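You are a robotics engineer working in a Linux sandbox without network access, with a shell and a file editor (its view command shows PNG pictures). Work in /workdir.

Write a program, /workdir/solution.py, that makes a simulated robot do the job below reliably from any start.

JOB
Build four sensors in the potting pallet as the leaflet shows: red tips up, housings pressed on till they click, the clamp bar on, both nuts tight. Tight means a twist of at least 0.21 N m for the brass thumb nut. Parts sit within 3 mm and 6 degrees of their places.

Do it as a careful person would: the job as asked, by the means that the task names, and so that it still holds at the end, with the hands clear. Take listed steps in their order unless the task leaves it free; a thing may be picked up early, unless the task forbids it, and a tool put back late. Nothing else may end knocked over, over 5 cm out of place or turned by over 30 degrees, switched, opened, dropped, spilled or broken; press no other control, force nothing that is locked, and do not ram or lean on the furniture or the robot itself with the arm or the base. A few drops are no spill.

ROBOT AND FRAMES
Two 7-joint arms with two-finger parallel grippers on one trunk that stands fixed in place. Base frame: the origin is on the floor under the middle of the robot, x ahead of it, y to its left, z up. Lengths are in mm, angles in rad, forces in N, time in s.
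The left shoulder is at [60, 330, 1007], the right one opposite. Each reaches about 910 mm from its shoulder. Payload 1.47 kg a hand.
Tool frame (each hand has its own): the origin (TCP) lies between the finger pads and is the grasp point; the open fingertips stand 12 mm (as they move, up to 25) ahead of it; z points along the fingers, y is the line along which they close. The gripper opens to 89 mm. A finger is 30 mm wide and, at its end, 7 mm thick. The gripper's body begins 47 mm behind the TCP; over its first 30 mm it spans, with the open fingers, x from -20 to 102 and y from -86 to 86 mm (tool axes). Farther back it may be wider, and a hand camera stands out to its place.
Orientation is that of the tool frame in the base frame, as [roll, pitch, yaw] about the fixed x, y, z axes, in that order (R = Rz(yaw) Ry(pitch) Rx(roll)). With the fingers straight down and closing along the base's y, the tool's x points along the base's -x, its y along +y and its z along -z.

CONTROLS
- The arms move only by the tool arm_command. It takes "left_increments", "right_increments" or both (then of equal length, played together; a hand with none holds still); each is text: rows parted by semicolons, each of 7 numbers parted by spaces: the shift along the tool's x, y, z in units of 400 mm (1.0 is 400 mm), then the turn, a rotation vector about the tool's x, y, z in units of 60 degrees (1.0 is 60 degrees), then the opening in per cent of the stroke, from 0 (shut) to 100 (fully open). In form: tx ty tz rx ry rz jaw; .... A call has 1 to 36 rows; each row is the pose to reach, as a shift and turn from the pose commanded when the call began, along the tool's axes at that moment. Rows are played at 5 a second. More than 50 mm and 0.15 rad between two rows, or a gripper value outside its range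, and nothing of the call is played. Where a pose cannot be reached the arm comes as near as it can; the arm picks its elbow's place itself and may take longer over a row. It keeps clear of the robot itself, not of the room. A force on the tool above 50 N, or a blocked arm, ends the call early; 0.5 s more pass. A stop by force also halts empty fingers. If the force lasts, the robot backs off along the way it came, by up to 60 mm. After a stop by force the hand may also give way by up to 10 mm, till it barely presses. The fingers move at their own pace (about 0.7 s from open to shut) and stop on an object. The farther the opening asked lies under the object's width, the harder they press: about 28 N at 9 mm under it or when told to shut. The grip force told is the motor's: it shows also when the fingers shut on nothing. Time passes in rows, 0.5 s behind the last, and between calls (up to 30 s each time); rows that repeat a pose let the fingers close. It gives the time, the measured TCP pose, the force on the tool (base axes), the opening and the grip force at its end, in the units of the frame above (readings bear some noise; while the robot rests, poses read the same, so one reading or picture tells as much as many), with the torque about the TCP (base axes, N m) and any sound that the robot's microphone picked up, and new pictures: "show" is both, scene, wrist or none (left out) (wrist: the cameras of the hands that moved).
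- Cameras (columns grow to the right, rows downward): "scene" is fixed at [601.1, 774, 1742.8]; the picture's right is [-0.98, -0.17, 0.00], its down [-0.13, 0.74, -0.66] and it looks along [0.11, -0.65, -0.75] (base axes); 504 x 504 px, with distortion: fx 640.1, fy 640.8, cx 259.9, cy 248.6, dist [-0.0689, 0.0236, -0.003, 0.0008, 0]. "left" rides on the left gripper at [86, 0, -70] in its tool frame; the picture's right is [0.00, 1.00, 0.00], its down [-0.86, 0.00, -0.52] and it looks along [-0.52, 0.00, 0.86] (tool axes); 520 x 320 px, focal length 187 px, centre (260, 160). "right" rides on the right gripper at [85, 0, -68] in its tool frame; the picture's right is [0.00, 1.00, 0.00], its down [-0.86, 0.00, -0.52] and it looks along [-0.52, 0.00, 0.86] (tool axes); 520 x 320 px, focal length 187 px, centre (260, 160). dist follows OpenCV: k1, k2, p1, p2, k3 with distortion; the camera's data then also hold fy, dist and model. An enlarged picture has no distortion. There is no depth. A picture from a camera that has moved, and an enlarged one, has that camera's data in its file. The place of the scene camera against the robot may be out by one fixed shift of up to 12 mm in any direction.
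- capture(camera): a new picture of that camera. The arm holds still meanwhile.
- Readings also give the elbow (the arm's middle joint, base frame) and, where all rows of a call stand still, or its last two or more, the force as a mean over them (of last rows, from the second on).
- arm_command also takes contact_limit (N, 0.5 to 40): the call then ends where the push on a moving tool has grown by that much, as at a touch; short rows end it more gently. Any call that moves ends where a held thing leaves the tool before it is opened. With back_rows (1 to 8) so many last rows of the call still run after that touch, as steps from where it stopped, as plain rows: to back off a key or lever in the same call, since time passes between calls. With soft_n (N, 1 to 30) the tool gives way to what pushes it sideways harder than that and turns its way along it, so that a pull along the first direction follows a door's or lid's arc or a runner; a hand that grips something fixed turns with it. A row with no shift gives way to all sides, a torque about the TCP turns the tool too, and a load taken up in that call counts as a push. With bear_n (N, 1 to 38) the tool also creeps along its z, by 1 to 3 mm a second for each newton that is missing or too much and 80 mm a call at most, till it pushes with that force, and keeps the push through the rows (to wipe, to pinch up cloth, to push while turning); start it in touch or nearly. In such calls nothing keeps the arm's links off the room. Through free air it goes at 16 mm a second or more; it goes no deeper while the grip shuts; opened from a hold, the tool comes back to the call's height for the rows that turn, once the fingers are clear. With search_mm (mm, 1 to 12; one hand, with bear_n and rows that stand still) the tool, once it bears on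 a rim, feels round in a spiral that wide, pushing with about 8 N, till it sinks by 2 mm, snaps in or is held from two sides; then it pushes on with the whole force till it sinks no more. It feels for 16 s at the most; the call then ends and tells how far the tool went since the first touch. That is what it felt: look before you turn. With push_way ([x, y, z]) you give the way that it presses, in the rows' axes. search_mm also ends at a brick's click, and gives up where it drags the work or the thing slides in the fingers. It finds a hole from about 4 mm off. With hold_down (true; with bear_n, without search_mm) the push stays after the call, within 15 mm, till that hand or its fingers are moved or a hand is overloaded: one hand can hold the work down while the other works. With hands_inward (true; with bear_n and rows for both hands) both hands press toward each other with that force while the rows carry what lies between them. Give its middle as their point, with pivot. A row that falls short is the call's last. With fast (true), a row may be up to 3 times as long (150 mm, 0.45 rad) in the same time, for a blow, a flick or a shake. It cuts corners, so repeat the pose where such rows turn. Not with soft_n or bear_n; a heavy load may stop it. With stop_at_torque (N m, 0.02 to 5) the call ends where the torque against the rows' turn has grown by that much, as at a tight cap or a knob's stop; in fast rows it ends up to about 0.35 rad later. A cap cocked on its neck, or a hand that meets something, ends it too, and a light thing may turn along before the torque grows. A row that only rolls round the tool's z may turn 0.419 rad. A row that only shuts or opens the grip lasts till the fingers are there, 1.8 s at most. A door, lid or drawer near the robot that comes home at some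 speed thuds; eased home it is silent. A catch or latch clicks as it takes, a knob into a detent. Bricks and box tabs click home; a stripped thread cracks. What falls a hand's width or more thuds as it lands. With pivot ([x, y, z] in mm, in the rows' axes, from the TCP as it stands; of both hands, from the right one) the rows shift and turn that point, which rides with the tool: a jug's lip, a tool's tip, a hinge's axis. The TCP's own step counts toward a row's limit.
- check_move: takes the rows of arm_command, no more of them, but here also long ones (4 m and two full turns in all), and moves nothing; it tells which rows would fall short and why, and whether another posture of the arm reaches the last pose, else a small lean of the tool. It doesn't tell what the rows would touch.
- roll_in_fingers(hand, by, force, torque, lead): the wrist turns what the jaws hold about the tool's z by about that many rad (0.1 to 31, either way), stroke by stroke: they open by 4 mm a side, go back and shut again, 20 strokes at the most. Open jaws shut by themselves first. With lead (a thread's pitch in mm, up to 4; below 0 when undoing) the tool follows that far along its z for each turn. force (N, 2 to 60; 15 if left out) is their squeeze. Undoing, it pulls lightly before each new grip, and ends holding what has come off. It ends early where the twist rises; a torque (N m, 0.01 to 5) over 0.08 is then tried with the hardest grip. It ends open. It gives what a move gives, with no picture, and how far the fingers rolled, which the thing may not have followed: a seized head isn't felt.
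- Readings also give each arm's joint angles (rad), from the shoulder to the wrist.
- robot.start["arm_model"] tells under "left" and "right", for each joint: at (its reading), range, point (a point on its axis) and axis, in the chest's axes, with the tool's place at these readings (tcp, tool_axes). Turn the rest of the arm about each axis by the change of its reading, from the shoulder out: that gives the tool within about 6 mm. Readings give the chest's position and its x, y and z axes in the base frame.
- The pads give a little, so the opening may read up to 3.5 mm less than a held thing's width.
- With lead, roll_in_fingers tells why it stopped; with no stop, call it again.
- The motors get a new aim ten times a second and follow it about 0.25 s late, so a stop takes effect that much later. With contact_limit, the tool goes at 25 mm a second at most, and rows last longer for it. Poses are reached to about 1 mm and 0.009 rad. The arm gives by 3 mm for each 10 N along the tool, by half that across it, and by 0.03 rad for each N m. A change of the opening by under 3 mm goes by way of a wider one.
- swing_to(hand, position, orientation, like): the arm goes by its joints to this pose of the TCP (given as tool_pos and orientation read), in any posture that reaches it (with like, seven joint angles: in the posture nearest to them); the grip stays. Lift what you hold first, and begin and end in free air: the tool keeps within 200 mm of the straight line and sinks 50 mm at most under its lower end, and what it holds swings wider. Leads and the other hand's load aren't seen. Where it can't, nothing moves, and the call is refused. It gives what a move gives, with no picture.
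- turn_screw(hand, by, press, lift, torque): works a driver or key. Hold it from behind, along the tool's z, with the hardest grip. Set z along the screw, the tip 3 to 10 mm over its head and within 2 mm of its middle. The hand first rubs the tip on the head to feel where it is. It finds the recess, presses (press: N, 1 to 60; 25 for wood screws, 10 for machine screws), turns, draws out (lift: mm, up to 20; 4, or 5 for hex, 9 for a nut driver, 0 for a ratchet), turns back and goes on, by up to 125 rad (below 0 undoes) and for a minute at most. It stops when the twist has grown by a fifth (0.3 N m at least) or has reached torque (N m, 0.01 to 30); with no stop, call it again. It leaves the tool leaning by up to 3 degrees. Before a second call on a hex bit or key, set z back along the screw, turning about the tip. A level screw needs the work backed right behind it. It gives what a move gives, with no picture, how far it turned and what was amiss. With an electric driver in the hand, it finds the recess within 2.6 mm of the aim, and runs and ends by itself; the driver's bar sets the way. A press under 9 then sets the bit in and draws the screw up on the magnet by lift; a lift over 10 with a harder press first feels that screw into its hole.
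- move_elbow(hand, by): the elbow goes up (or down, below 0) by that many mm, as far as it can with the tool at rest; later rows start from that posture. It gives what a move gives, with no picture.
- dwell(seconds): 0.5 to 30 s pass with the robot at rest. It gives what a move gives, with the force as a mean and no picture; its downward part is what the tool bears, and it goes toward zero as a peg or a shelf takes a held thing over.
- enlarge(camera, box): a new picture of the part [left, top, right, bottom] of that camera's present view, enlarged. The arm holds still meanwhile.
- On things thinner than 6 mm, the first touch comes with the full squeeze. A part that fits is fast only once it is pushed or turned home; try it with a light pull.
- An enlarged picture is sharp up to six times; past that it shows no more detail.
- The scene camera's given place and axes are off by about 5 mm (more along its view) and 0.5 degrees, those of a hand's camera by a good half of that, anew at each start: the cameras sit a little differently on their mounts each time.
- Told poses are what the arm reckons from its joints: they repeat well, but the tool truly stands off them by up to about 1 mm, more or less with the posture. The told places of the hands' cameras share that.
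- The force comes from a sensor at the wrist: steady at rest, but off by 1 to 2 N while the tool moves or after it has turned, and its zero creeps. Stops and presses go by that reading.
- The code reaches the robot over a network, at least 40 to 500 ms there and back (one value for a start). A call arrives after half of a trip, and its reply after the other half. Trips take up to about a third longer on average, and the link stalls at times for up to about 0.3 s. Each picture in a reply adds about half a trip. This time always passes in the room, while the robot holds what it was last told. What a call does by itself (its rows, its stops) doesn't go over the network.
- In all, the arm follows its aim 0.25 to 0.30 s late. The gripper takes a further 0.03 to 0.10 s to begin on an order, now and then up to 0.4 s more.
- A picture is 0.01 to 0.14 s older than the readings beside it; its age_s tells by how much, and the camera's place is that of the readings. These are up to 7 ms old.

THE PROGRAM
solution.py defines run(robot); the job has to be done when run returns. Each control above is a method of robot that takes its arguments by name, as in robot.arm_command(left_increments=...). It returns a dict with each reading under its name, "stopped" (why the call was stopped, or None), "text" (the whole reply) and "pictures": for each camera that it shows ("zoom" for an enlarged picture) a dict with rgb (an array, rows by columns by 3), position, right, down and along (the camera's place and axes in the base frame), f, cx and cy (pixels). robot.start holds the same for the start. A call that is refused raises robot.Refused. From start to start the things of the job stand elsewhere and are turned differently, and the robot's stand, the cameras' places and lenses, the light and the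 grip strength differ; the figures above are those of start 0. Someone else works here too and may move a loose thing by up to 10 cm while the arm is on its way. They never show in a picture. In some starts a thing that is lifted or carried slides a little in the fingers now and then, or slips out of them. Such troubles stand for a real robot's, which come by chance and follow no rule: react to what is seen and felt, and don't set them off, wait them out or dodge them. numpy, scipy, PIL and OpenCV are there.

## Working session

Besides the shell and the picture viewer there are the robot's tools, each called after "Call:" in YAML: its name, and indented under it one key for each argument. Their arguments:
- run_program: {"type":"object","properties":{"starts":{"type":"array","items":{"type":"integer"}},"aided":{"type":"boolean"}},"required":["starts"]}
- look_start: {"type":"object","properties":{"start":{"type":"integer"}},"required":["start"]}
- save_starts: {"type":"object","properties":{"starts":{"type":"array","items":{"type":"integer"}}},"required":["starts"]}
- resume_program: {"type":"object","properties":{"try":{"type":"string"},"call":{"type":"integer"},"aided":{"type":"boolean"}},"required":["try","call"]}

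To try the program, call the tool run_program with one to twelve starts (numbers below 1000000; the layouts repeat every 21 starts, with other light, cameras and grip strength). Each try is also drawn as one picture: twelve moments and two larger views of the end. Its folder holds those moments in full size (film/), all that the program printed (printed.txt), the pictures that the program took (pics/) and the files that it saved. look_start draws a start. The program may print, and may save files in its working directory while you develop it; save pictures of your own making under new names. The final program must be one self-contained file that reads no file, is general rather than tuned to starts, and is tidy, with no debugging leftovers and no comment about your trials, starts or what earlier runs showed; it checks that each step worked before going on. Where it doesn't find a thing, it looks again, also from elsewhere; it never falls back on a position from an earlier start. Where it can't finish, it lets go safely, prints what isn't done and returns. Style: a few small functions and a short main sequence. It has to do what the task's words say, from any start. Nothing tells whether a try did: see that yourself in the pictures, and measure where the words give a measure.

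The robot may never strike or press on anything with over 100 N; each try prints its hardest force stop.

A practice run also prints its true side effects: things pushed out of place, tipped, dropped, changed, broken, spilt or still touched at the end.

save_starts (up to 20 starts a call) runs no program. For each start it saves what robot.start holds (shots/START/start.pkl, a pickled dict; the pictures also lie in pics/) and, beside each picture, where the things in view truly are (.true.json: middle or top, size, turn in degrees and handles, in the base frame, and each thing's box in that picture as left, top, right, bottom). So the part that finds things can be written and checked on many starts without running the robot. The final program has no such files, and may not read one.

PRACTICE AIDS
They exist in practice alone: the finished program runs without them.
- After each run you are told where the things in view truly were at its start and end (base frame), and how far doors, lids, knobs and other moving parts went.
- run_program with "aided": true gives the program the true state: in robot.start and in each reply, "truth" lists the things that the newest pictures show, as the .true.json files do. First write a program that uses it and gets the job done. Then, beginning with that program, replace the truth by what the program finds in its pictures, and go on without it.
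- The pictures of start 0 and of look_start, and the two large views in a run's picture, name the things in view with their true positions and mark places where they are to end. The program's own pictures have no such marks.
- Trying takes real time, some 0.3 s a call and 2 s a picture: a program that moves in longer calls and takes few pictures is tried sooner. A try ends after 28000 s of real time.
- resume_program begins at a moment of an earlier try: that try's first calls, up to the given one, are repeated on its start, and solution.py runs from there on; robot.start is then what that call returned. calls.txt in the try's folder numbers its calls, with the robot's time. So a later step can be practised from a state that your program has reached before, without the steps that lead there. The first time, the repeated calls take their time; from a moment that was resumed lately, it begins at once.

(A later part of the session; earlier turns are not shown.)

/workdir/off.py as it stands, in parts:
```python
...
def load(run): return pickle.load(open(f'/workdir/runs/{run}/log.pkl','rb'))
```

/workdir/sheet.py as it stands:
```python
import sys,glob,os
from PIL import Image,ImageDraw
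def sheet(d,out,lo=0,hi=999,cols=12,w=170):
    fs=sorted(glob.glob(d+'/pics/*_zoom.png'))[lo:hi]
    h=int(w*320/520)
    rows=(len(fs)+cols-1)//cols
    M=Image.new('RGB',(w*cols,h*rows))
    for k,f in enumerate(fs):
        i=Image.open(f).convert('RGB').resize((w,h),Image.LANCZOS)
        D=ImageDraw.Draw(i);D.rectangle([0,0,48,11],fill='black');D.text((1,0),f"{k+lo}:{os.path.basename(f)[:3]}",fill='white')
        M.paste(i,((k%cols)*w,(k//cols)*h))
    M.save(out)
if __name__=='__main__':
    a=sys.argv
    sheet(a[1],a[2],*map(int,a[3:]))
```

View /workdir/s47.png

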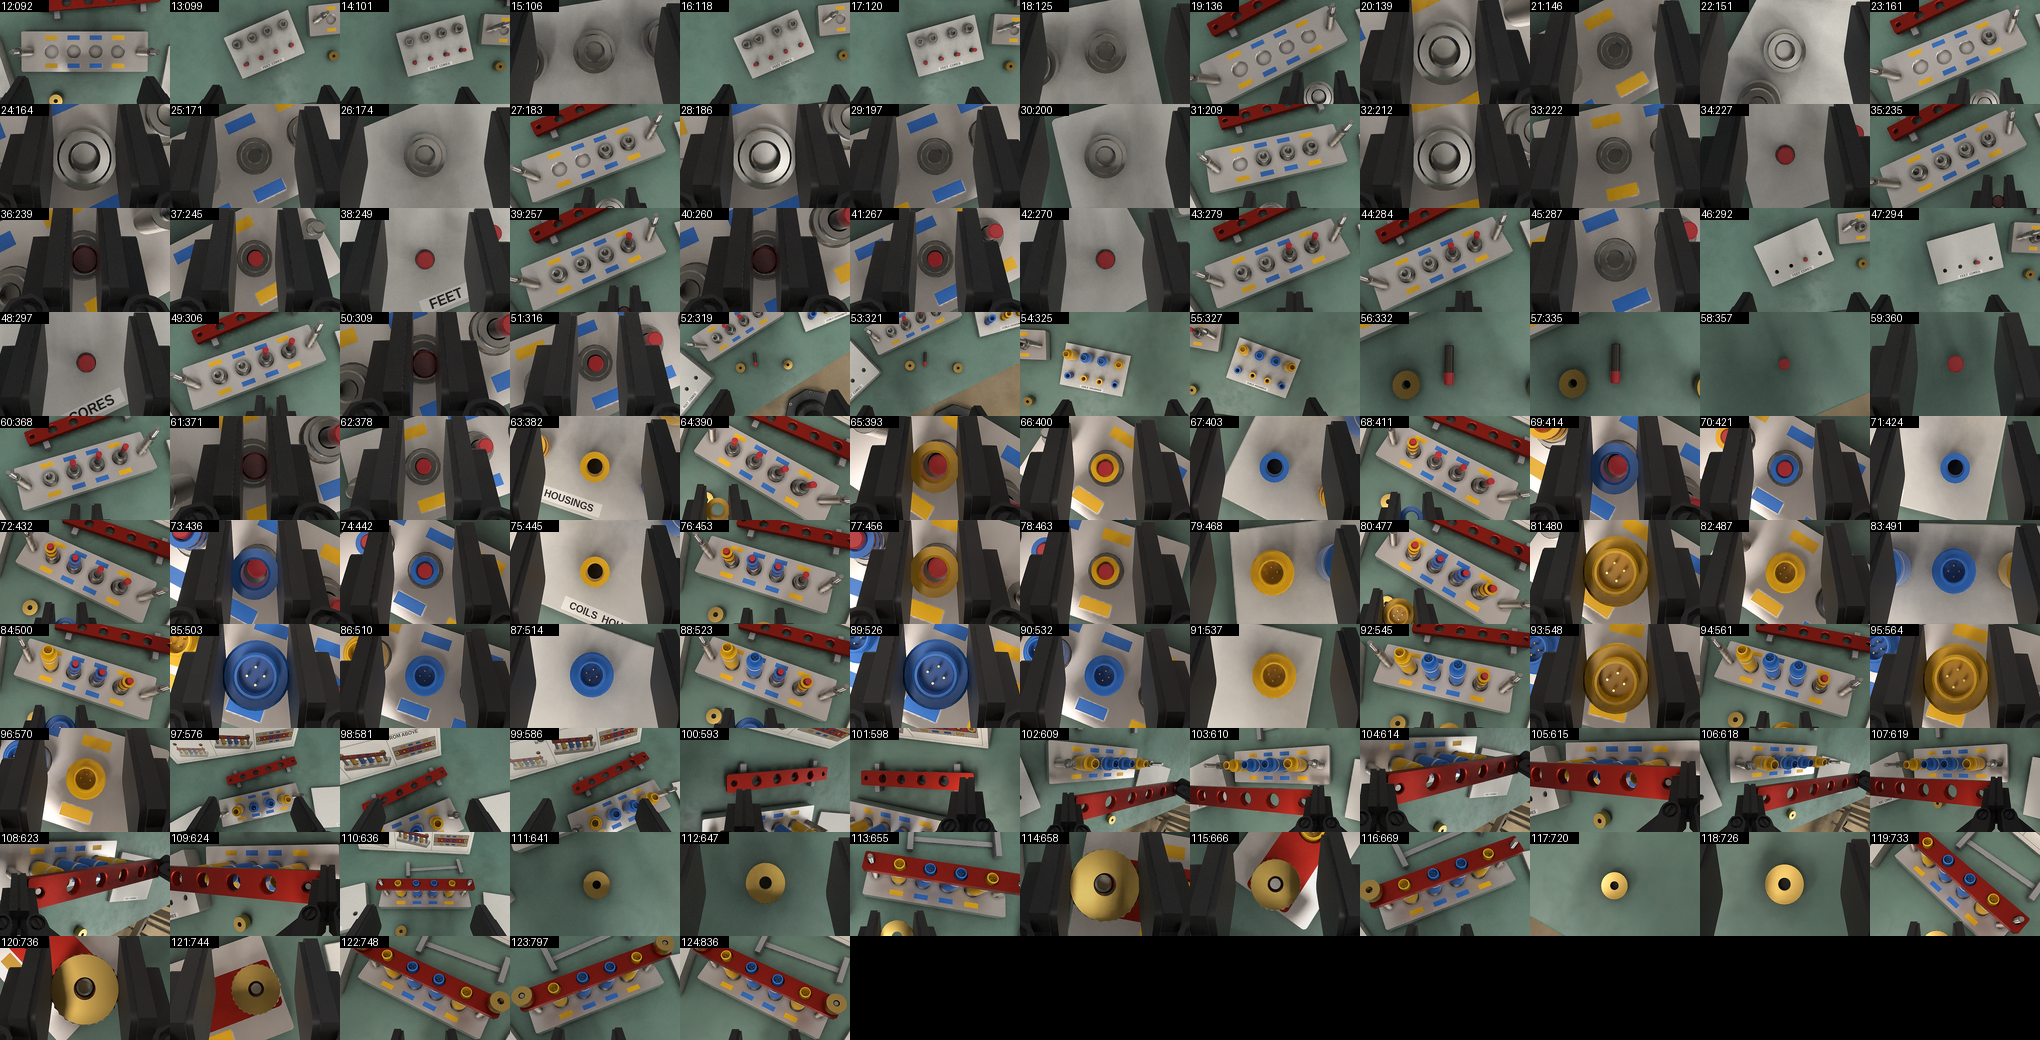

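View /workdir/s59.png

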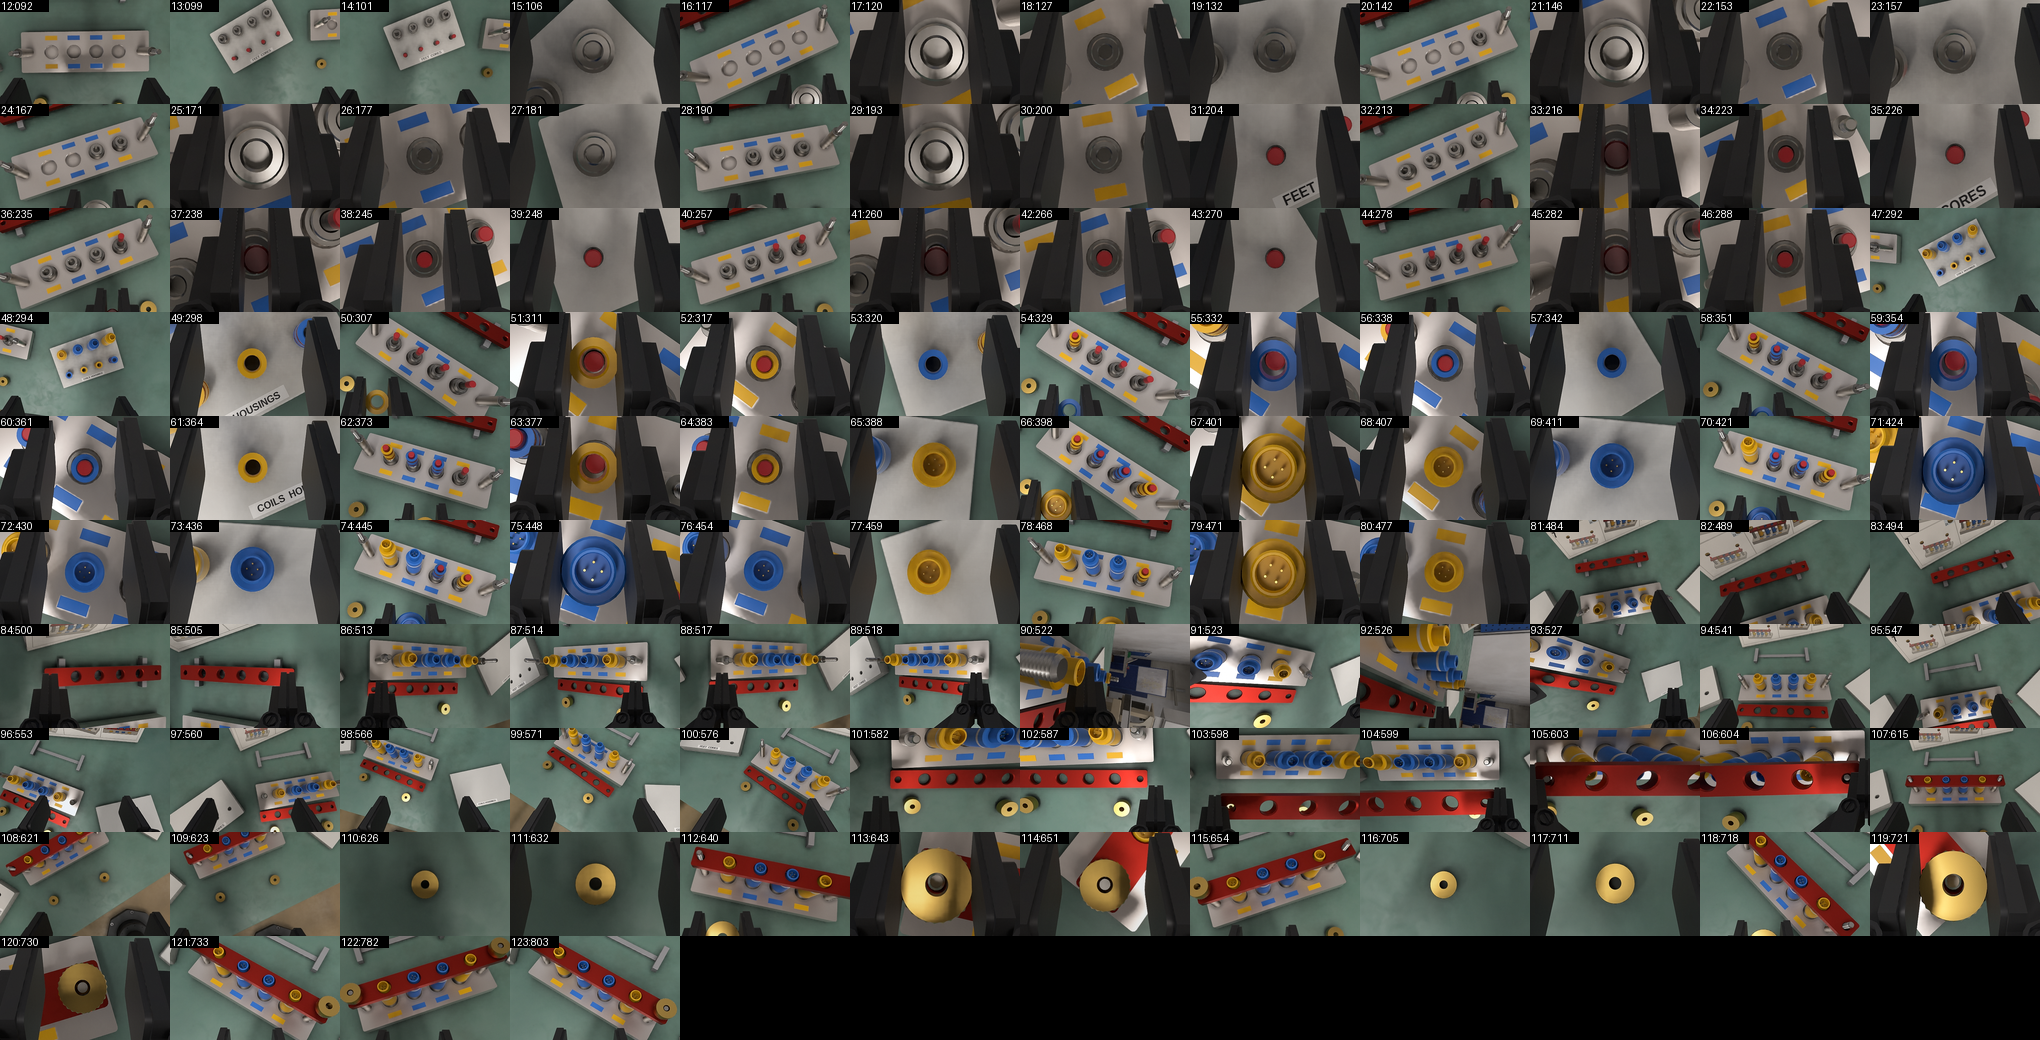

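View /workdir/s43.png

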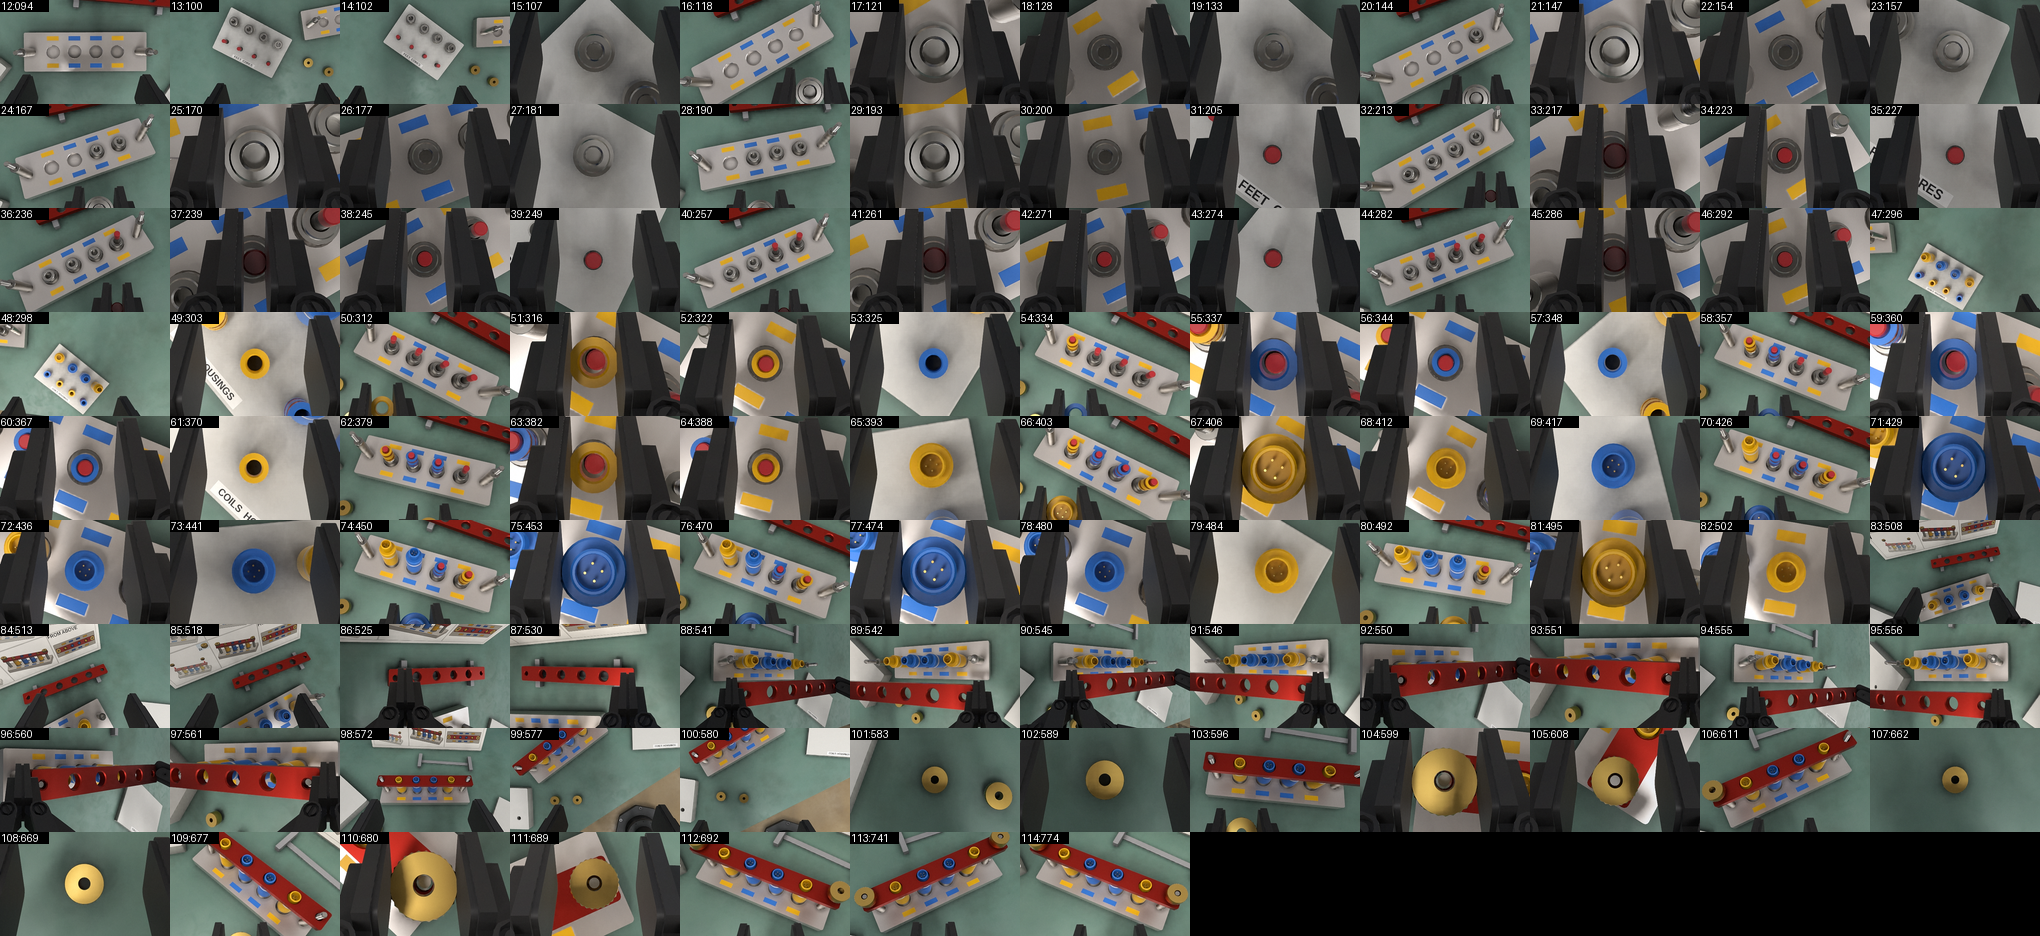

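```bash
cd /workdir && sed -n 880,1362p solution.py
```

```text
        guesses += [(-UP, likeness, UPTURNED_FOOT, standing, step / 2)] if part is FOOT else []
        for way, match, shape, place, cell in guesses:
            maps = [match(view, shape, colour, place, half, cell) for view in views]
            for score, spot in islice(shared_peaks(maps, 0.05), 20):
                yield Loose(score, part, colour, level(spot, BENCH + part.height), way)


def survey(station, area):
    """Looks at an area of the bench from its left and its right, unless that was done, and notes the parts in it."""
    if area not in station.views:
        centre = level(area, DECK)
        hand, views = station.hand_for(centre), []
        hand.set_jaw(89)
        for side in (-45, 45):
            eye = centre + [10, side, 330]
            axes = leaning(hand.bearing(eye), rad(45 if area[0] > 750 else 25))
            hand.travel(eye - axes @ (CAMERA_AT - TIP), axes)
            views.append(hand.look(centre + [15, 0, 0], 1.9))
        found = [item for item in standing_parts(views, centre) if not station.is_built_in(item.top)]
        station.views[area], station.parts = views, apart(station.parts + found, 12)
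    return station.views[area]


def hub_is_up(hand, top):
    """Feels with half-open fingers whether a nut's wheel lies under its hub."""
    hand.jaw = 20
    hand.move(top + UP * 12, step=15, contact_limit=8)
    hand.move(top - UP * 10, step=1.5, contact_limit=4)
    below = hand.tip[2] < top[2] - 2
    hand.rise()
    return below


def examine(station, item):
    """Looks at a find from straight above; gives it as it stands or lies, or None, and the clutter round it."""
    _, part, colour, guess, expected = item
    hand = station.hand_for(guess)
    hand.travel(level(guess, CLEAR), leaning(hand.bearing(guess)))
    hand.set_jaw(89)
    view = hand.look(guess, 4)
    score, top = find_top(view, part, colour, guess, 18, [guess[2]])
    item = Loose(score, part, colour, top)
    if score < 0.33:
        options = [option._replace(score=option.score * (1 + 0.35 * option.way[2]) + 0.03 * (option.way @ expected))
                   for option in fallen_parts([view], part, colour, guess, 18, 0.6)]
        item = max([item, *options], key=lambda option: option.score)
    if item.score < 0.25 or station.is_built_in(item.top):
        return None, None
    if part is NUT and item.way[2] > 0 and hub_is_up(hand, item.top):
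        item = item._replace(way=-UP)
    clutter = find_clutter([view], item.top)
    way = (clutter - item.top) * [1, 1, 0]
    along = np.clip(way @ item.way, -max(part.height - part.width, 0) / 2, max(part.height - part.width, 0) / 2)
    return item, clutter[np.linalg.norm(way - along[:, None] * item.way, axis=1) > part.width / 2 + 8]


def find_fallen(station, part, colour):
    """A fallen part of a kind in the areas that were looked at, or None."""
    standing = [item._replace(score=9) for item in station.parts if item.score > 0.8]
    found = [item._replace(score=item.score * 0.6 ** (station.missed(item.top) + 2 * station.is_on_pallet(item.top)))
             for area, views in station.views.items() for item in fallen_parts(views, part, colour, area, 200, 2.0)]
    for item in apart(standing + found, 16)[len(standing):][:6]:
        item, _ = examine(station, item._replace(way=0 * UP))
        if item:
            return item
    return None


def find_loose(station, part, colour):
    """The likeliest loose part of a kind; one that stands, if there is one."""
    for areas in (AREAS, AREAS + FAR_AREAS):
        for area in sorted(areas, key=lambda area: abs(area[1] - part.home)):
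            survey(station, area)
            ranked = [(item.score - 0.15 * station.missed(item.top), index)
                      for index, item in enumerate(station.parts) if (item.part, item.colour) == (part, colour)]
            if ranked and max(ranked)[0] > 0.55:
                return station.parts.pop(max(ranked)[1])
        item = find_fallen(station, part, colour)
        if item:
            return item
        station.forget()
    raise Trouble(f"no loose {colour} {part.name} was found")


def lift(hand, part):
    """Shuts the fingers on a part and lifts it; tells whether the hand has it."""
    jaw = hand.jaw
    hand.set_jaw(0)
    if hand.holds(part):
        hand.source = hand.aim, hand.aim_axes
        hand.move(hand.aim + UP * 24, step=6)
    else:
        hand.set_jaw(jaw)
    hand.rise()
    return hand.jaw == 0 and hand.holds(part)


# use: a grip serves to "tip" a part a quarter turn toward upright, to "carry" it, or only to "drag" it.
Grip = namedtuple("Grip", "merit hand tip axes jaw use")


def low_grips(station, item, clutter):
    """The ways to take a fallen part."""
    part, obstacles = item.part, np.vstack([station.obstacles(item), clutter])
    azimuths = np.arctan2(item.way[1], item.way[0]) + rad(np.arange(0, 360, 10))
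    ground = DECK if station.is_on_pallet(item.top) else BENCH
    for hand, azimuth, lean in product(station.hands, azimuths, (STEEP, rad(35))):
        askew = abs(heading(azimuth + np.pi / 2) @ item.way)
        use = "drag" if askew > 0.1 else "tip" if lean == STEEP and heading(azimuth) @ item.way < 0.5 else "carry"
        ahead = max(16 - (part.width if item.way[2] else part.height) / 2, 0) * (use == "tip")
        tip, axes = level(item.top - heading(azimuth) * ahead, ground + 1), leaning(azimuth, lean)
        jaw = askew * part.height + np.sqrt(abs(1 - askew ** 2)) * part.width + 9
        swerve = np.arccos(np.cos(azimuth - hand.bearing(tip)))
        if swerve < rad(100) and tip[1] * hand.side > -180 and hand.reaches(tip, axes):
            crowding = np.sqrt(np.maximum(2 - gaps_to(obstacles, tip, axes, jaw), 0).sum())
            merit = {"tip": 12, "carry": 6, "drag": 0}[use] - 3 * crowding - 3 * swerve + tip[1] * hand.side / 100
            yield Grip(merit, hand, tip, axes, jaw, use)


def drag(hand, obstacles):
    """Draws what lies between the fingers a little way along the bench, into the open; gives that way."""
    start, jaw = hand.aim, hand.jaw
    hand.set_jaw(0)
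    hand.move(max(rim(start, 35), key=lambda goal: min(np.linalg.norm(obstacles - goal, axis=1).min(), 50)
                  - 0.1 * np.linalg.norm(goal[:2] - FRONT)), step=4, contact_limit=5)
    hand.set_jaw(jaw)
    hand.rise()
    return level(hand.aim - start, 0)


def free_spot(station, hand, item, lean):
    """A pose before the pallet in which a part can be set down, with room to take it again from either side."""
    obstacles = np.vstack([find_clutter(station.views[FRONT], FRONT), station.obstacles(item)])
    options = []
    for x, y in product(range(575, 660, 15), range(-20, 150, 15)):
        tip = np.array([x, y * hand.side, BENCH + 1.0])
        azimuth = hand.bearing(tip) - rad(62) * hand.side
        if all(hand.reaches(tip + UP * z, leaning(azimuth, lean)) for z in (0, 140)):
            distances = np.linalg.norm((obstacles - tip)[:, :2], axis=1)
            poses = [(tip + UP * 17, leaning(azimuth, STEEP - np.pi / 2))]
            poses += [(tip, leaning(way, STEEP)) for way in (azimuth, azimuth + np.pi)]
            room = sum(min(clearance(*pose, 36, obstacles[distances < 160]), 15) for pose in poses)
            options.append((room + min(distances.min(), 50), tip, azimuth))
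    return max(options, key=lambda option: option[0])[1:]


def set_down(station, item, grip):
    """Carries a fallen part to a free spot and sets it down, tipped if the grip allows; gives it as it should lie."""
    hand, part, lean = grip.hand, item.part, np.arccos(-grip.axes[2, 2])
    goal_lean = lean - np.pi / 2 * (grip.use == "tip")
    spot, azimuth = free_spot(station, hand, item, goal_lean)
    hand.travel(level(spot, CLEAR), leaning(hand.bearing(spot), lean))
    hand.face(leaning(azimuth, goal_lean))
    hand.move(level(spot, BENCH + 50), step=15, contact_limit=8)
    hand.move(spot - UP * 4, step=2, contact_limit=4)
    hand.release()
    spin = leaning(azimuth, goal_lean) @ grip.axes.T
    held = level(item.top - grip.tip, (part.height if item.way[2] else part.width) / 2 - 1)
    return item._replace(top=level(spot + spin @ held, BENCH + part.height), way=np.round(spin @ item.way, 3))


def turn_over(station, item, clutter, failed):
    """Takes a fallen part one step nearer to standing; gives it as it should then lie."""
    survey(station, FRONT)
    here = [old.axes for old in failed if np.linalg.norm(old.tip[:2] - item.top[:2]) < 15]
    grip = max(low_grips(station, item, clutter), default=None,
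               key=lambda grip: grip.merit - 10 * sum(abs(grip.axes - axes).max() < 0.25 for axes in here))
    if not grip:
        raise Trouble(f"a fallen {item.part.name} lies out of reach")
    hand = station.only(grip.hand)
    hand.travel(level(grip.tip, CLEAR), grip.axes)
    hand.jaw = grip.jaw
    hand.move(grip.tip + UP * 70, step=15, contact_limit=8)
    hand.move(grip.tip - UP * 4, step=3, contact_limit=4)
    hand.move(level(hand.aim, hand.tip[2] + 1))
    if grip.use != "drag" and lift(hand, item.part):
        return set_down(station, item, grip)
    failed.append(grip)
    if grip.use == "drag":
        return item._replace(top=item.top + drag(hand, np.vstack([station.obstacles(item), clutter])))
    return item


def stand_up(station, item):
    """Turns a find over till it stands; gives it, or None, and the clutter round it."""
    failed = []
    for _ in range(12):
        item, clutter = examine(station, item)
        if not item or item.way[2] > 0:
            return item, clutter
        item = turn_over(station, item, clutter, failed)
    return None, None


def clearest_azimuth(hand, part, top, obstacles):
    tip, bearing = top - UP * part.depth, hand.bearing(top)

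    def merit(azimuth):
        room = clearance(tip, leaning(azimuth), part.width + PLAY, obstacles)
        return min(room, 5) - 4 * abs(azimuth - bearing) - 50 * (not hand.reaches(tip, leaning(azimuth)))

    return max(bearing + rad(np.arange(-50, 51, 5)), key=merit)


def pick(hand, part, colour, guess, obstacles):
    """Takes a standing part after a close look at it; tells whether the hand has it."""
    azimuth = clearest_azimuth(hand, part, guess, obstacles)
    hand.travel(level(guess, CLEAR), leaning(azimuth))
    hand.jaw = part.width + 22
    hand.move(level(guess, max(guess[2] + 35, CLEAR - 40)), contact_limit=8)
    score, top = find_top(hand.look(guess, 5), part, colour, guess, 14, [guess[2]])
    if score > 0.25:
        hand.jaw = part.width + PLAY
        hand.move(level(top, hand.aim[2]))
        hand.move(top - UP * part.depth, step=5, contact_limit=6)
        if hand.tip[2] < top[2] - 0.5 * part.depth:
            return lift(hand, part)
    hand.rise()
    return False


def fetch(station, part, colour, hand=None):
    """Finds a loose part, stands it up if need be, and takes it; gives the hand that holds it."""
    for _ in range(6):
        item = found = find_loose(station, part, colour)
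        clutter = np.empty((0, 3))
        if part is NUT or abs(found.top[2] - part.height - part.tray) > 1 or station.is_on_pallet(found.top):
            item, clutter = stand_up(station, found)
        if item:
            taker = station.only(hand) if hand else station.hand_for(item.top)
            if pick(taker, part, colour, item.top, np.vstack([station.obstacles(item), clutter])):
                return taker
        station.misses.append(found.top)
        station.forget()
    raise Trouble(f"a {colour} {part.name} could not be picked up")


def put_back(hand):
    """Sets what the hand holds down where it came from."""
    if hand.jaw == 0 and hand.opening > 5:
        tip, axes = hand.source
        hand.travel(level(tip, CLEAR), axes)
        hand.move(tip - UP, step=4, contact_limit=4)
        hand.release()


def hover(station, hand, part, colour, along, azimuth):
    """Centres the held part over a place on the pallet; gives how far its top is over the tip, or None."""
    station.track_pallet(hand, along, azimuth)
    place, height = station.pallet.at(along), part.entry + part.height - part.depth + 14
    hand.move(level(place, CLEAR))
    hand.move(level(place, height), step=15)
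    if not hand.holds(part):
        return None
    top = hand.tip + UP * part.depth
    score, seen = find_top(hand.look(top, 5), part, colour, top, 12, top[2] + np.arange(-12, 9.1))
    if score < 0.25:
        return None
    hand.move(level(place - (seen - top), height))
    return seen[2] - hand.tip[2]


def click(hand):
    """Presses a housing on, harder by degrees, till it is heard to snap."""
    for _ in range(4):
        if not hand.snapped:
            hand.move(hand.aim - UP * 3, step=1.5)
    return hand.snapped


def lower(hand, part, depth):
    """Lowers the held part till it bears, stirring where it catches on a rim; tells whether it is home."""
    height, hand.snapped = part.seat + part.height - depth, False
    for radius in (0, 2.0, 2.5):
        if radius:
            hand.move(level(hand.aim, hand.tip[2]), step=5)
            stir([hand], 4, radius, 24)
        hand.move(level(hand.aim, height - 10), step=2, contact_limit=6)
        if not hand.holds(part):
            break
        if hand.tip[2] < height + 2.3 and (part is not HOUSING or click(hand)):
            return True
    return hand.snapped


def insert(station, hand, part, colour, along):
    """Sets the held part into its nest and lets go; tells whether it went home."""
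    top = level(station.pallet.at(along), part.seat + part.height)
    azimuth = clearest_azimuth(hand, part, top, station.uprights(along))
    for swerve in rad([0, 4, -4]):
        depth = hover(station, hand, part, colour, along, azimuth + swerve)
        if depth is None:
            break
        if lower(hand, part, depth):
            hand.release()
            return True
        hand.move(level(hand.aim, part.entry + part.height), step=4)
        hand.rise()
    put_back(hand)
    return False


def stands_at(station, hand, part, colour, along):
    """Whether a part's top shows at its place on the pallet, seen from above or else aslant."""
    for back in (0, 50):
        top = level(station.pallet.at(along), part.seat + part.height)
        if back:
            station.track_pallet(hand, along)
            hand.move(level(station.pallet.at(along) - heading(hand.bearing(top)) * back, CLEAR))
        score, _ = find_top(hand.look(top, 5), part, colour, top, 4, [top[2]])
        if score > 0.25:
            return True
    return False


def take_from_nest(station, hand, part, colour, along):
    """Takes up a part that slipped into its nest, if it stands; a foot that may lie there is put on the bench."""
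    station.track_pallet(hand, along)
    top = level(station.pallet.at(along), part.seat + part.height)
    if pick(hand, part, colour, top, station.uprights(along)):
        return True
    if part is FOOT:
        hand.set_jaw(89)
        lying = [item for item in fallen_parts([hand.look(top, 4)], part, colour, top, 3, 0.6) if not item.way[2]]
        item = max(lying, key=lambda item: item.score, default=Loose(0, part, colour, top, -UP))
        stand_up(station, turn_over(station, item, np.empty((0, 3)), []))
        station.forget()
    return False


def build_in(station, part, along):
    colour = {FOOT: "grey", CORE: "red"}.get(part) or station.colours[along]
    hand = None
    for _ in range(4):
        if not (hand and take_from_nest(station, hand, part, colour, along)):
            hand = fetch(station, part, colour)
        if insert(station, hand, part, colour, along) and stands_at(station, hand, part, colour, along):
            station.built.append((part, along))
            return
        print(f"A {part.name} did not go in; trying again.")
        station.forget()
    raise Trouble(f"the {part.name} did not go in")


# ---------------------------------------------------------------- the nuts

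def turn(hand, stud, angle, **options):
    """Sets the jaw, then turns the hand about a stud, following its thread."""
    count = int(abs(angle) / 0.145) + 1
    angles = angle * np.array([*np.arange(count + 1) / count, 1.0])
    return play({hand: [(stud + turned(UP * a) @ (hand.aim - stud) + UP * a * PITCH / (2 * np.pi),
                         turned(UP * a) @ hand.aim_axes) for a in angles]}, **options)


def twist(hand, stud):
    """The torque about the stud that opposes tightening, in N m."""
    return (hand.torque + np.cross((hand.tcp - stud) / 1000, hand.force))[2]


def start_nut(station, hand, along):
    """Sets a nut on a stud and gives it its first turn."""
    for _ in range(4):
        fetch(station, NUT, "brass", hand)
        for swerve in rad([25, 35, 15]):
            stud = station.pallet.at(along)
            depth = hover(station, hand, NUT, "brass", along, hand.bearing(stud) + swerve)
            if depth is None:
                break
            if lower(hand, NUT, depth):
                hand.move(hand.aim - UP * 2)
                turn(hand, station.pallet.at(along), -rad(65))
                hand.release()
                return
            hand.rise()
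        put_back(hand)
        station.forget()
    raise Trouble("a nut did not go onto its stud")


def reach_nut(station, hand, along):
    """Puts the open fingers round a nut, as upright as the arm's reach allows; gives the room to turn."""
    station.track_pallet(hand, along)
    stud = level(station.pallet.at(along), BAR_ON + 2)
    for lean, half in rad([(20, 60), (25, 50), (32, 40), (45, 30)]):
        poses = [(stud - heading(azimuth) * 4.7 / np.tan(lean), leaning(azimuth, lean))
                 for azimuth in hand.bearing(stud) + np.array([half, -half])]
        if all(hand.reaches(tip + UP * 10, axes) for tip, axes in poses):
            hand.jaw = NUT.width + 10
            hand.move(level(poses[0][0], CLEAR - 20), poses[0][1])
            if hand.move(poses[0][0], step=5, contact_limit=8):
                return 2 * half
    raise Trouble("the fingers could not get round a nut")


def run_down(hand, stud, stroke):
    """Turns a nut down till it stops a stroke at its very start; tells whether it came to bear so."""
    start = hand.aim, hand.aim_axes
    for _ in range(int(8 * 2 * np.pi / stroke)):
        hand.jaw = 0
        free = turn(hand, stud, -stroke, stop_at_torque=0.18)
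        angle = Rotation.from_matrix(start[1] @ hand.aim_axes.T).as_rotvec()[2]
        held, hand.jaw = hand.holds(NUT), NUT.width + 10
        turn(hand, stud, angle)
        if not free:
            hand.move(*start)
        if not held or angle < rad(25):
            return held
    return False


def wring(hand, stud):
    """Turns a nut on in small steps till it is tight; gives the greatest twist that it bore at rest."""
    turn(hand, stud, -rad(20))
    zero, twists = twist(hand, stud), [0.0]
    hand.set_jaw(0)
    while len(twists) < 26 and max(twists) < TIGHT + 0.08:
        turn(hand, stud, -rad(1.5))
        twists.append(twist(hand, stud) - zero)
    hand.set_jaw(NUT.width + 10)
    return max(twists)


def fit_nut(station, along):
    hand = station.hand_for([0, along])
    for _ in range(3):
        start_nut(station, hand, along)
        if stands_at(station, hand, NUT, "brass", along):
            stroke = reach_nut(station, hand, along)
            run_down(hand, station.pallet.at(along), stroke)
            hand.rise()
            return
        station.forget()
    raise Trouble("a nut did not stay on its stud")


def tighten_nut(station, along):
    hand, best = station.hand_for([0, along]), 0.0
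    for _ in range(4):
        stroke = reach_nut(station, hand, along)
        if run_down(hand, station.pallet.at(along), stroke):
            best = max(best, wring(hand, station.pallet.at(along)))
        hand.rise()
        if best > TIGHT + 0.04:
            break
    if best < TIGHT:
        raise Trouble(f"a nut bore only {best:.2f} N m")
    print(f"Nut tightened to {best:.2f} N m.")


# ---------------------------------------------------------------- the job

def set_up(station):
    for hand in station.hands:
        hand.swing(PARK * [1, hand.side, 1], leaning(0.0, rad(30)))
    for hand in station.hands:
        station.pallet = calibrate(hand)
    for hand in station.hands:
        if len(station.colours) < len(NESTS):
            station.see_pallet(hand.look_from(station.pallet.middle, station.pallet.azimuth, rad(30), 270, 2.2))
            hand.park()
    if len(station.colours) < len(NESTS):
        raise Trouble("the colours of the nests could not be read")


def run(robot):
    station = Station(robot)
    steps = [("finding the pallet", set_up)]
    steps += [(f"{part.name} {NESTS.index(along) + 1}", build_in, part, along)
              for part in (FOOT, CORE, COIL, HOUSING) for along in sorted(NESTS, reverse=part.home < 0)]
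    steps += [("clamp bar", fit_bar)]
    steps += [(f"fitting nut {number}", fit_nut, along) for number, along in enumerate(STUDS, 1)]
    steps += [(f"tightening nut {number}", tighten_nut, along) for number, along in enumerate(STUDS, 1)]
    try:
        while steps:
            steps[0][1](station, *steps[0][2:])
            steps.pop(0)
        print("Done.")
    except (Trouble, robot.Refused) as trouble:
        print(f"Stopped: {trouble}. Not done: {', '.join(step[0] for step in steps)}.")
    for hand in station.hands:
        with suppress(robot.Refused):
            put_back(hand)
            hand.park()
```

```bash
cd /workdir && python3 sheet.py runs/047_start59 s59b.png 84 108 4 480; sed -n 500,545p runs/047_start59/calls.txt; python3 - <<'EOF'
import json,glob
for n in (500,505,513,514,517,518,522,523,526,527,541):
    f=glob.glob(f'runs/047_start59/pics/{n}_zoom.json')
    if f:
        d=json.load(open(f[0])); print(n,{k:d[k] for k in d if k in('position','along','right')})
EOF
sed -n 700,860p solution.py
```

```text
500 871.1 s enlarge
501 872.5 s arm_command
502 874.2 s swing_to
503 876.7 s swing_to
504 878.6 s arm_command
505 879.8 s arm_command
506 880.0 s enlarge
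507 881.4 s arm_command
508 883.3 s swing_to
509 885.2 s swing_to
510 886.5 s arm_command
511 887.7 s arm_command
512 887.9 s enlarge
513 889.5 s arm_command
514 890.9 s swing_to
515 892.1 s arm_command
516 893.2 s arm_command
517 893.5 s enlarge
518 894.8 s arm_command
519 896.9 s swing_to
520 898.2 s arm_command
521 900.2 s arm_command
522 900.4 s enlarge
523 901.9 s arm_command
524 903.8 s swing_to
525 905.7 s arm_command
526 908.2 s swing_to
527 910.1 s arm_command
528 910.3 s enlarge
529 911.8 s arm_command
530 913.6 s arm_command
531 915.5 s swing_to
532 917.3 s arm_command
533 917.5 s enlarge
534 918.9 s arm_command
535 924.1 s arm_command
536 926.6 s arm_command
537 928.0 s arm_command
538 929.4 s arm_command
539 930.7 s arm_command
540 932.1 s arm_command
541 934.3 s arm_command
542 935.4 s arm_command
543 935.6 s enlarge
544 936.0 s enlarge
545 937.9 s arm_command
500 {'position': [915.3, 162.0, 972.7], 'right': [-0.0784, -0.9639, 0.2546], 'along': [-0.0417, -0.252, -0.9669]}
505 {'position': [888.3, -168.3, 970.8], 'right': [-0.075, -0.9634, -0.2572], 'along': [0.0013, 0.2578, -0.9661]}
513 {'position': [734.6, 158.3, 971.3], 'right': [-0.0824, -0.9624, 0.2589], 'along': [-0.04, -0.2564, -0.9658]}
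514 {'position': [705.9, -153.4, 970.4], 'right': [-0.084, -0.9618, -0.2608], 'along': [0.0016, 0.2615, -0.9652]}
517 {'position': [751.4, 157.8, 971.7], 'right': [-0.091, -0.9614, 0.2596], 'along': [-0.0424, -0.2567, -0.9655]}
518 {'position': [720.7, -153.3, 970.4], 'right': [-0.0923, -0.9611, -0.2606], 'along': [0.004, 0.2614, -0.9652]}
522 {'position': [746.8, 148.0, 848.0], 'right': [0.1488, -0.3027, 0.9414], 'along': [0.0865, -0.9444, -0.3173]}
523 {'position': [806.5, -25.7, 1081.1], 'right': [0.2041, -0.7462, 0.6337], 'along': [-0.0235, -0.6509, -0.7589]}
526 {'position': [681.6, 152.9, 856.4], 'right': [0.1758, -0.3223, 0.9302], 'along': [0.0791, -0.9373, -0.3397]}
527 {'position': [742.3, -19.7, 1108.5], 'right': [0.2028, -0.7462, 0.6341], 'along': [-0.021, -0.6507, -0.759]}
541 {'position': [588.3, 13.8, 1064.4], 'right': [-0.0968, -0.9953, -0.004], 'along': [0.5112, -0.0463, -0.8582]}
    return max(options, key=lambda hold: hold.room)


def draw_bar(bar, hold):
    """Draws the bar a little nearer by a hole."""
    _, hand, tip, axes = hold
    hand.set_jaw(0)
    hand.travel(level(tip, CLEAR), axes)
    hand.move(tip + UP * 20, step=15, contact_limit=8)
    hand.move(tip - UP, step=2, contact_limit=3)
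    hand.move(hand.aim - heading(bar.azimuth) * DRAW, step=2, contact_limit=8)
    hand.rise()


def draw_pallet(station, hand):
    """Draws the pallet's end a little nearer by its stud, to make room behind it."""
    along = STUDS[0] * hand.side
    station.track_pallet(hand, along, station.pallet.azimuth)
    hand.jaw = 26
    hand.move(level(station.pallet.at(along), CLEAR))
    if hand.move(level(hand.aim, BAR_ON - 16), step=5, contact_limit=6):
        hand.set_jaw(0)
        hand.move(hand.aim - heading(station.pallet.azimuth) * (DRAW + 4), step=2, contact_limit=15)
        hand.move(hand.tip)
    hand.release()
    station.track_pallet(hand, along)


def pinch_bar(bar, holds):
    """Takes the bar between the shut fingers of both hands; tells whether they press on it."""
    hands = [hold.hand for hold in holds]
    inward = np.array([-bar.way() * hand.side for hand in hands])
    for (_, hand, tip, axes), way in zip(holds, inward):
        hand.set_jaw(0)
        hand.swing(level(tip - way * PINCH_GAP, CLEAR + 50) - heading(bar.azimuth) * 50, axes)
        hand.move(tip - way * PINCH_GAP + UP * 100)
        seen = locate_bar([hand.look(bar.at(50 * hand.side), 2.2)], bar, 3) or bar  # each arm has its own error
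        hand.move(hand.aim + seen.at(120 * hand.side) - bar.at(120 * hand.side))
    if not shift(hands, [-UP * 100] * 2, 5, contact_limit=5):
        return False
    zeros = np.array([hand.force for hand in hands])
    shift(hands, inward * (PINCH_GAP + 2), 3)
    for _ in range(8):
        pushes = ((zeros - [hand.force for hand in hands]) * inward).sum(1)
        if pushes.min() > 7:
            return True
        shift(hands, inward * 1.5, 1.5)
    return False


def unpinch(station):
    hands = station.hands
    outward = [station.pallet.way() * hand.side * PINCH_GAP for hand in hands]
    shift(hands, [level(hand.tip - hand.aim, 0) + way for hand, way in zip(hands, outward)], 2)
    shift(hands, [UP * max(CLEAR + 50 - hand.aim[2], 0) for hand in hands], 15)


def grip_bar(station, hold):
    """Takes the bar with one hand, while the other goes to watch the pallet; tells whether the hand has it."""
    _, hand, tip, axes = hold
    hand.travel(level(tip, CLEAR), axes)
    hand.set_jaw(BAR_SIZE[1] + 16)
    if not hand.move(tip, step=5, contact_limit=5):
        return False
    hand.set_jaw(0)
    hand.source = tip, axes
    other = station.other(hand)
    watch = level(station.pallet.at(70 * other.side, -25), BAR_ON)
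    other.look_from(watch, other.bearing(watch), rad(45), 260, 1.7)
    return abs(hand.opening - BAR_SIZE[1]) < 3


def carry(hands, start, goal, step=20.0):
    """Moves the hands as one, so that the frame which they hold goes to the goal."""
    turn, way = np.cross(start.way(), goal.way()), goal.middle - start.middle
    turn *= np.arctan2(np.linalg.norm(turn), start.way() @ goal.way()) / (np.linalg.norm(turn) + 1e-12)
    count = int(max(np.linalg.norm(way) / step, np.linalg.norm(turn) / 0.04)) + 1
    play({hand: [(start.middle + way * share + turned(turn * share) @ (hand.aim - start.middle),
                  turned(turn * share) @ hand.aim_axes) for share in [*np.arange(1, count + 1) / count, 1.0]]
          for hand in hands})
    return goal


def stir(hands, drop, radius, rows):
    """Lowers the hands together while they go round in small circles."""
    shares = np.arange(1, rows + 1) / rows
    ways = [heading(share * rows * np.pi / 3) * radius * np.sin(share * np.pi) - UP * drop * share for share in shares]
    play({hand: [(hand.aim + way, hand.aim_axes) for way in ways + ways[-1:]] for hand in hands})


def thread_bar(station, hands, bar):
    """Brings the held bar down over the studs and the housings, or else back to where it lay."""
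    source, high = bar, STUD_TOP + 30
    for back in (50, 35, 65):
        bar = carry(hands, bar, bar.raised(high))
        bar = carry(hands, bar, station.pallet.raised(high, -back))
        views = [hand.look(level(station.pallet.at(40 * hand.side, -28), BAR_ON), 1.7) for hand in station.hands]
        for view, pallet in [(view, station.pallet) for view in views if station.see_pallet(view)]:
            view.align(pallet, station.pallet)
        seen = locate_bar(views, bar)
        if not seen:
            continue
        bar = carry(hands, seen, station.pallet.raised(high))
        carry(hands, bar, station.pallet.raised(STUD_TOP + 11), 5)
        stir(hands, 9, 0.8, 18)
        bar = station.pallet.raised(STUD_TOP + 2)
        seen = locate_bar([hand.look(bar.at(50 * hand.side), 2.2) for hand in station.hands], bar)
        if seen and max(seen.at(along)[2] for along in STUDS) < STUD_TOP + 5.5:
            stir(hands, seen.middle[2] - BAR_ON + 1, 0.4, 12)
            return
    carry(hands, carry(hands, bar, bar.raised(high)), source.raised(high))
    shift(hands, [UP * (source.middle[2] - high)] * len(hands), 4, contact_limit=4)


def bar_is_on(station, hand):
    view = hand.look_from(level(station.pallet.middle, BAR_ON), station.pallet.azimuth, rad(62), 290, 1.9)
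    hand.park()
    return station.see_pallet(view) and shows_bar_on(view, station.pallet)


def fit_bar(station):
    """Puts the bar on with both hands if they reach its ends, else with one, else after drawing it nearer."""
    least_room = 1.0
    for _ in range(8):
        bar = search_bar(station)
        station.park()
        pinches, grip = [pinch_hold(station, hand, bar) for hand in station.hands], grip_hold(station, bar)
        holds = pinches if all(pinches) else [grip or hook_hold(station, bar, -1 if pinches[0] else 1)]
        tightest = min(holds, key=lambda hold: hold.room)
        if tightest.room < least_room:
            draw_pallet(station, tightest.hand)
            continue
        if all(pinches):
            if pinch_bar(bar, pinches):
                thread_bar(station, station.hands, bar)
            unpinch(station)
        elif grip:
            if grip_bar(station, grip):
                thread_bar(station, [grip.hand], bar)
            grip.hand.release()
        else:
            draw_bar(bar, holds[0])
            continue
        station.park()
        if bar_is_on(station, station.left):
            return
        least_room += 3
    raise Trouble("the clamp bar did not go on")


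# ---------------------------------------------------------------- round parts

# top: where the part's top is, or would be if it stood there; way: where its top points.
Loose = namedtuple("Loose", "score part colour top way", defaults=[UP])


def apart(found, distance):
    """The best of these finds at each place, the best first."""
    kept = []
    for item in sorted(found, key=lambda item: -item.score):
        if all(np.linalg.norm((item.top - other.top)[:2]) > distance for other in kept):
```

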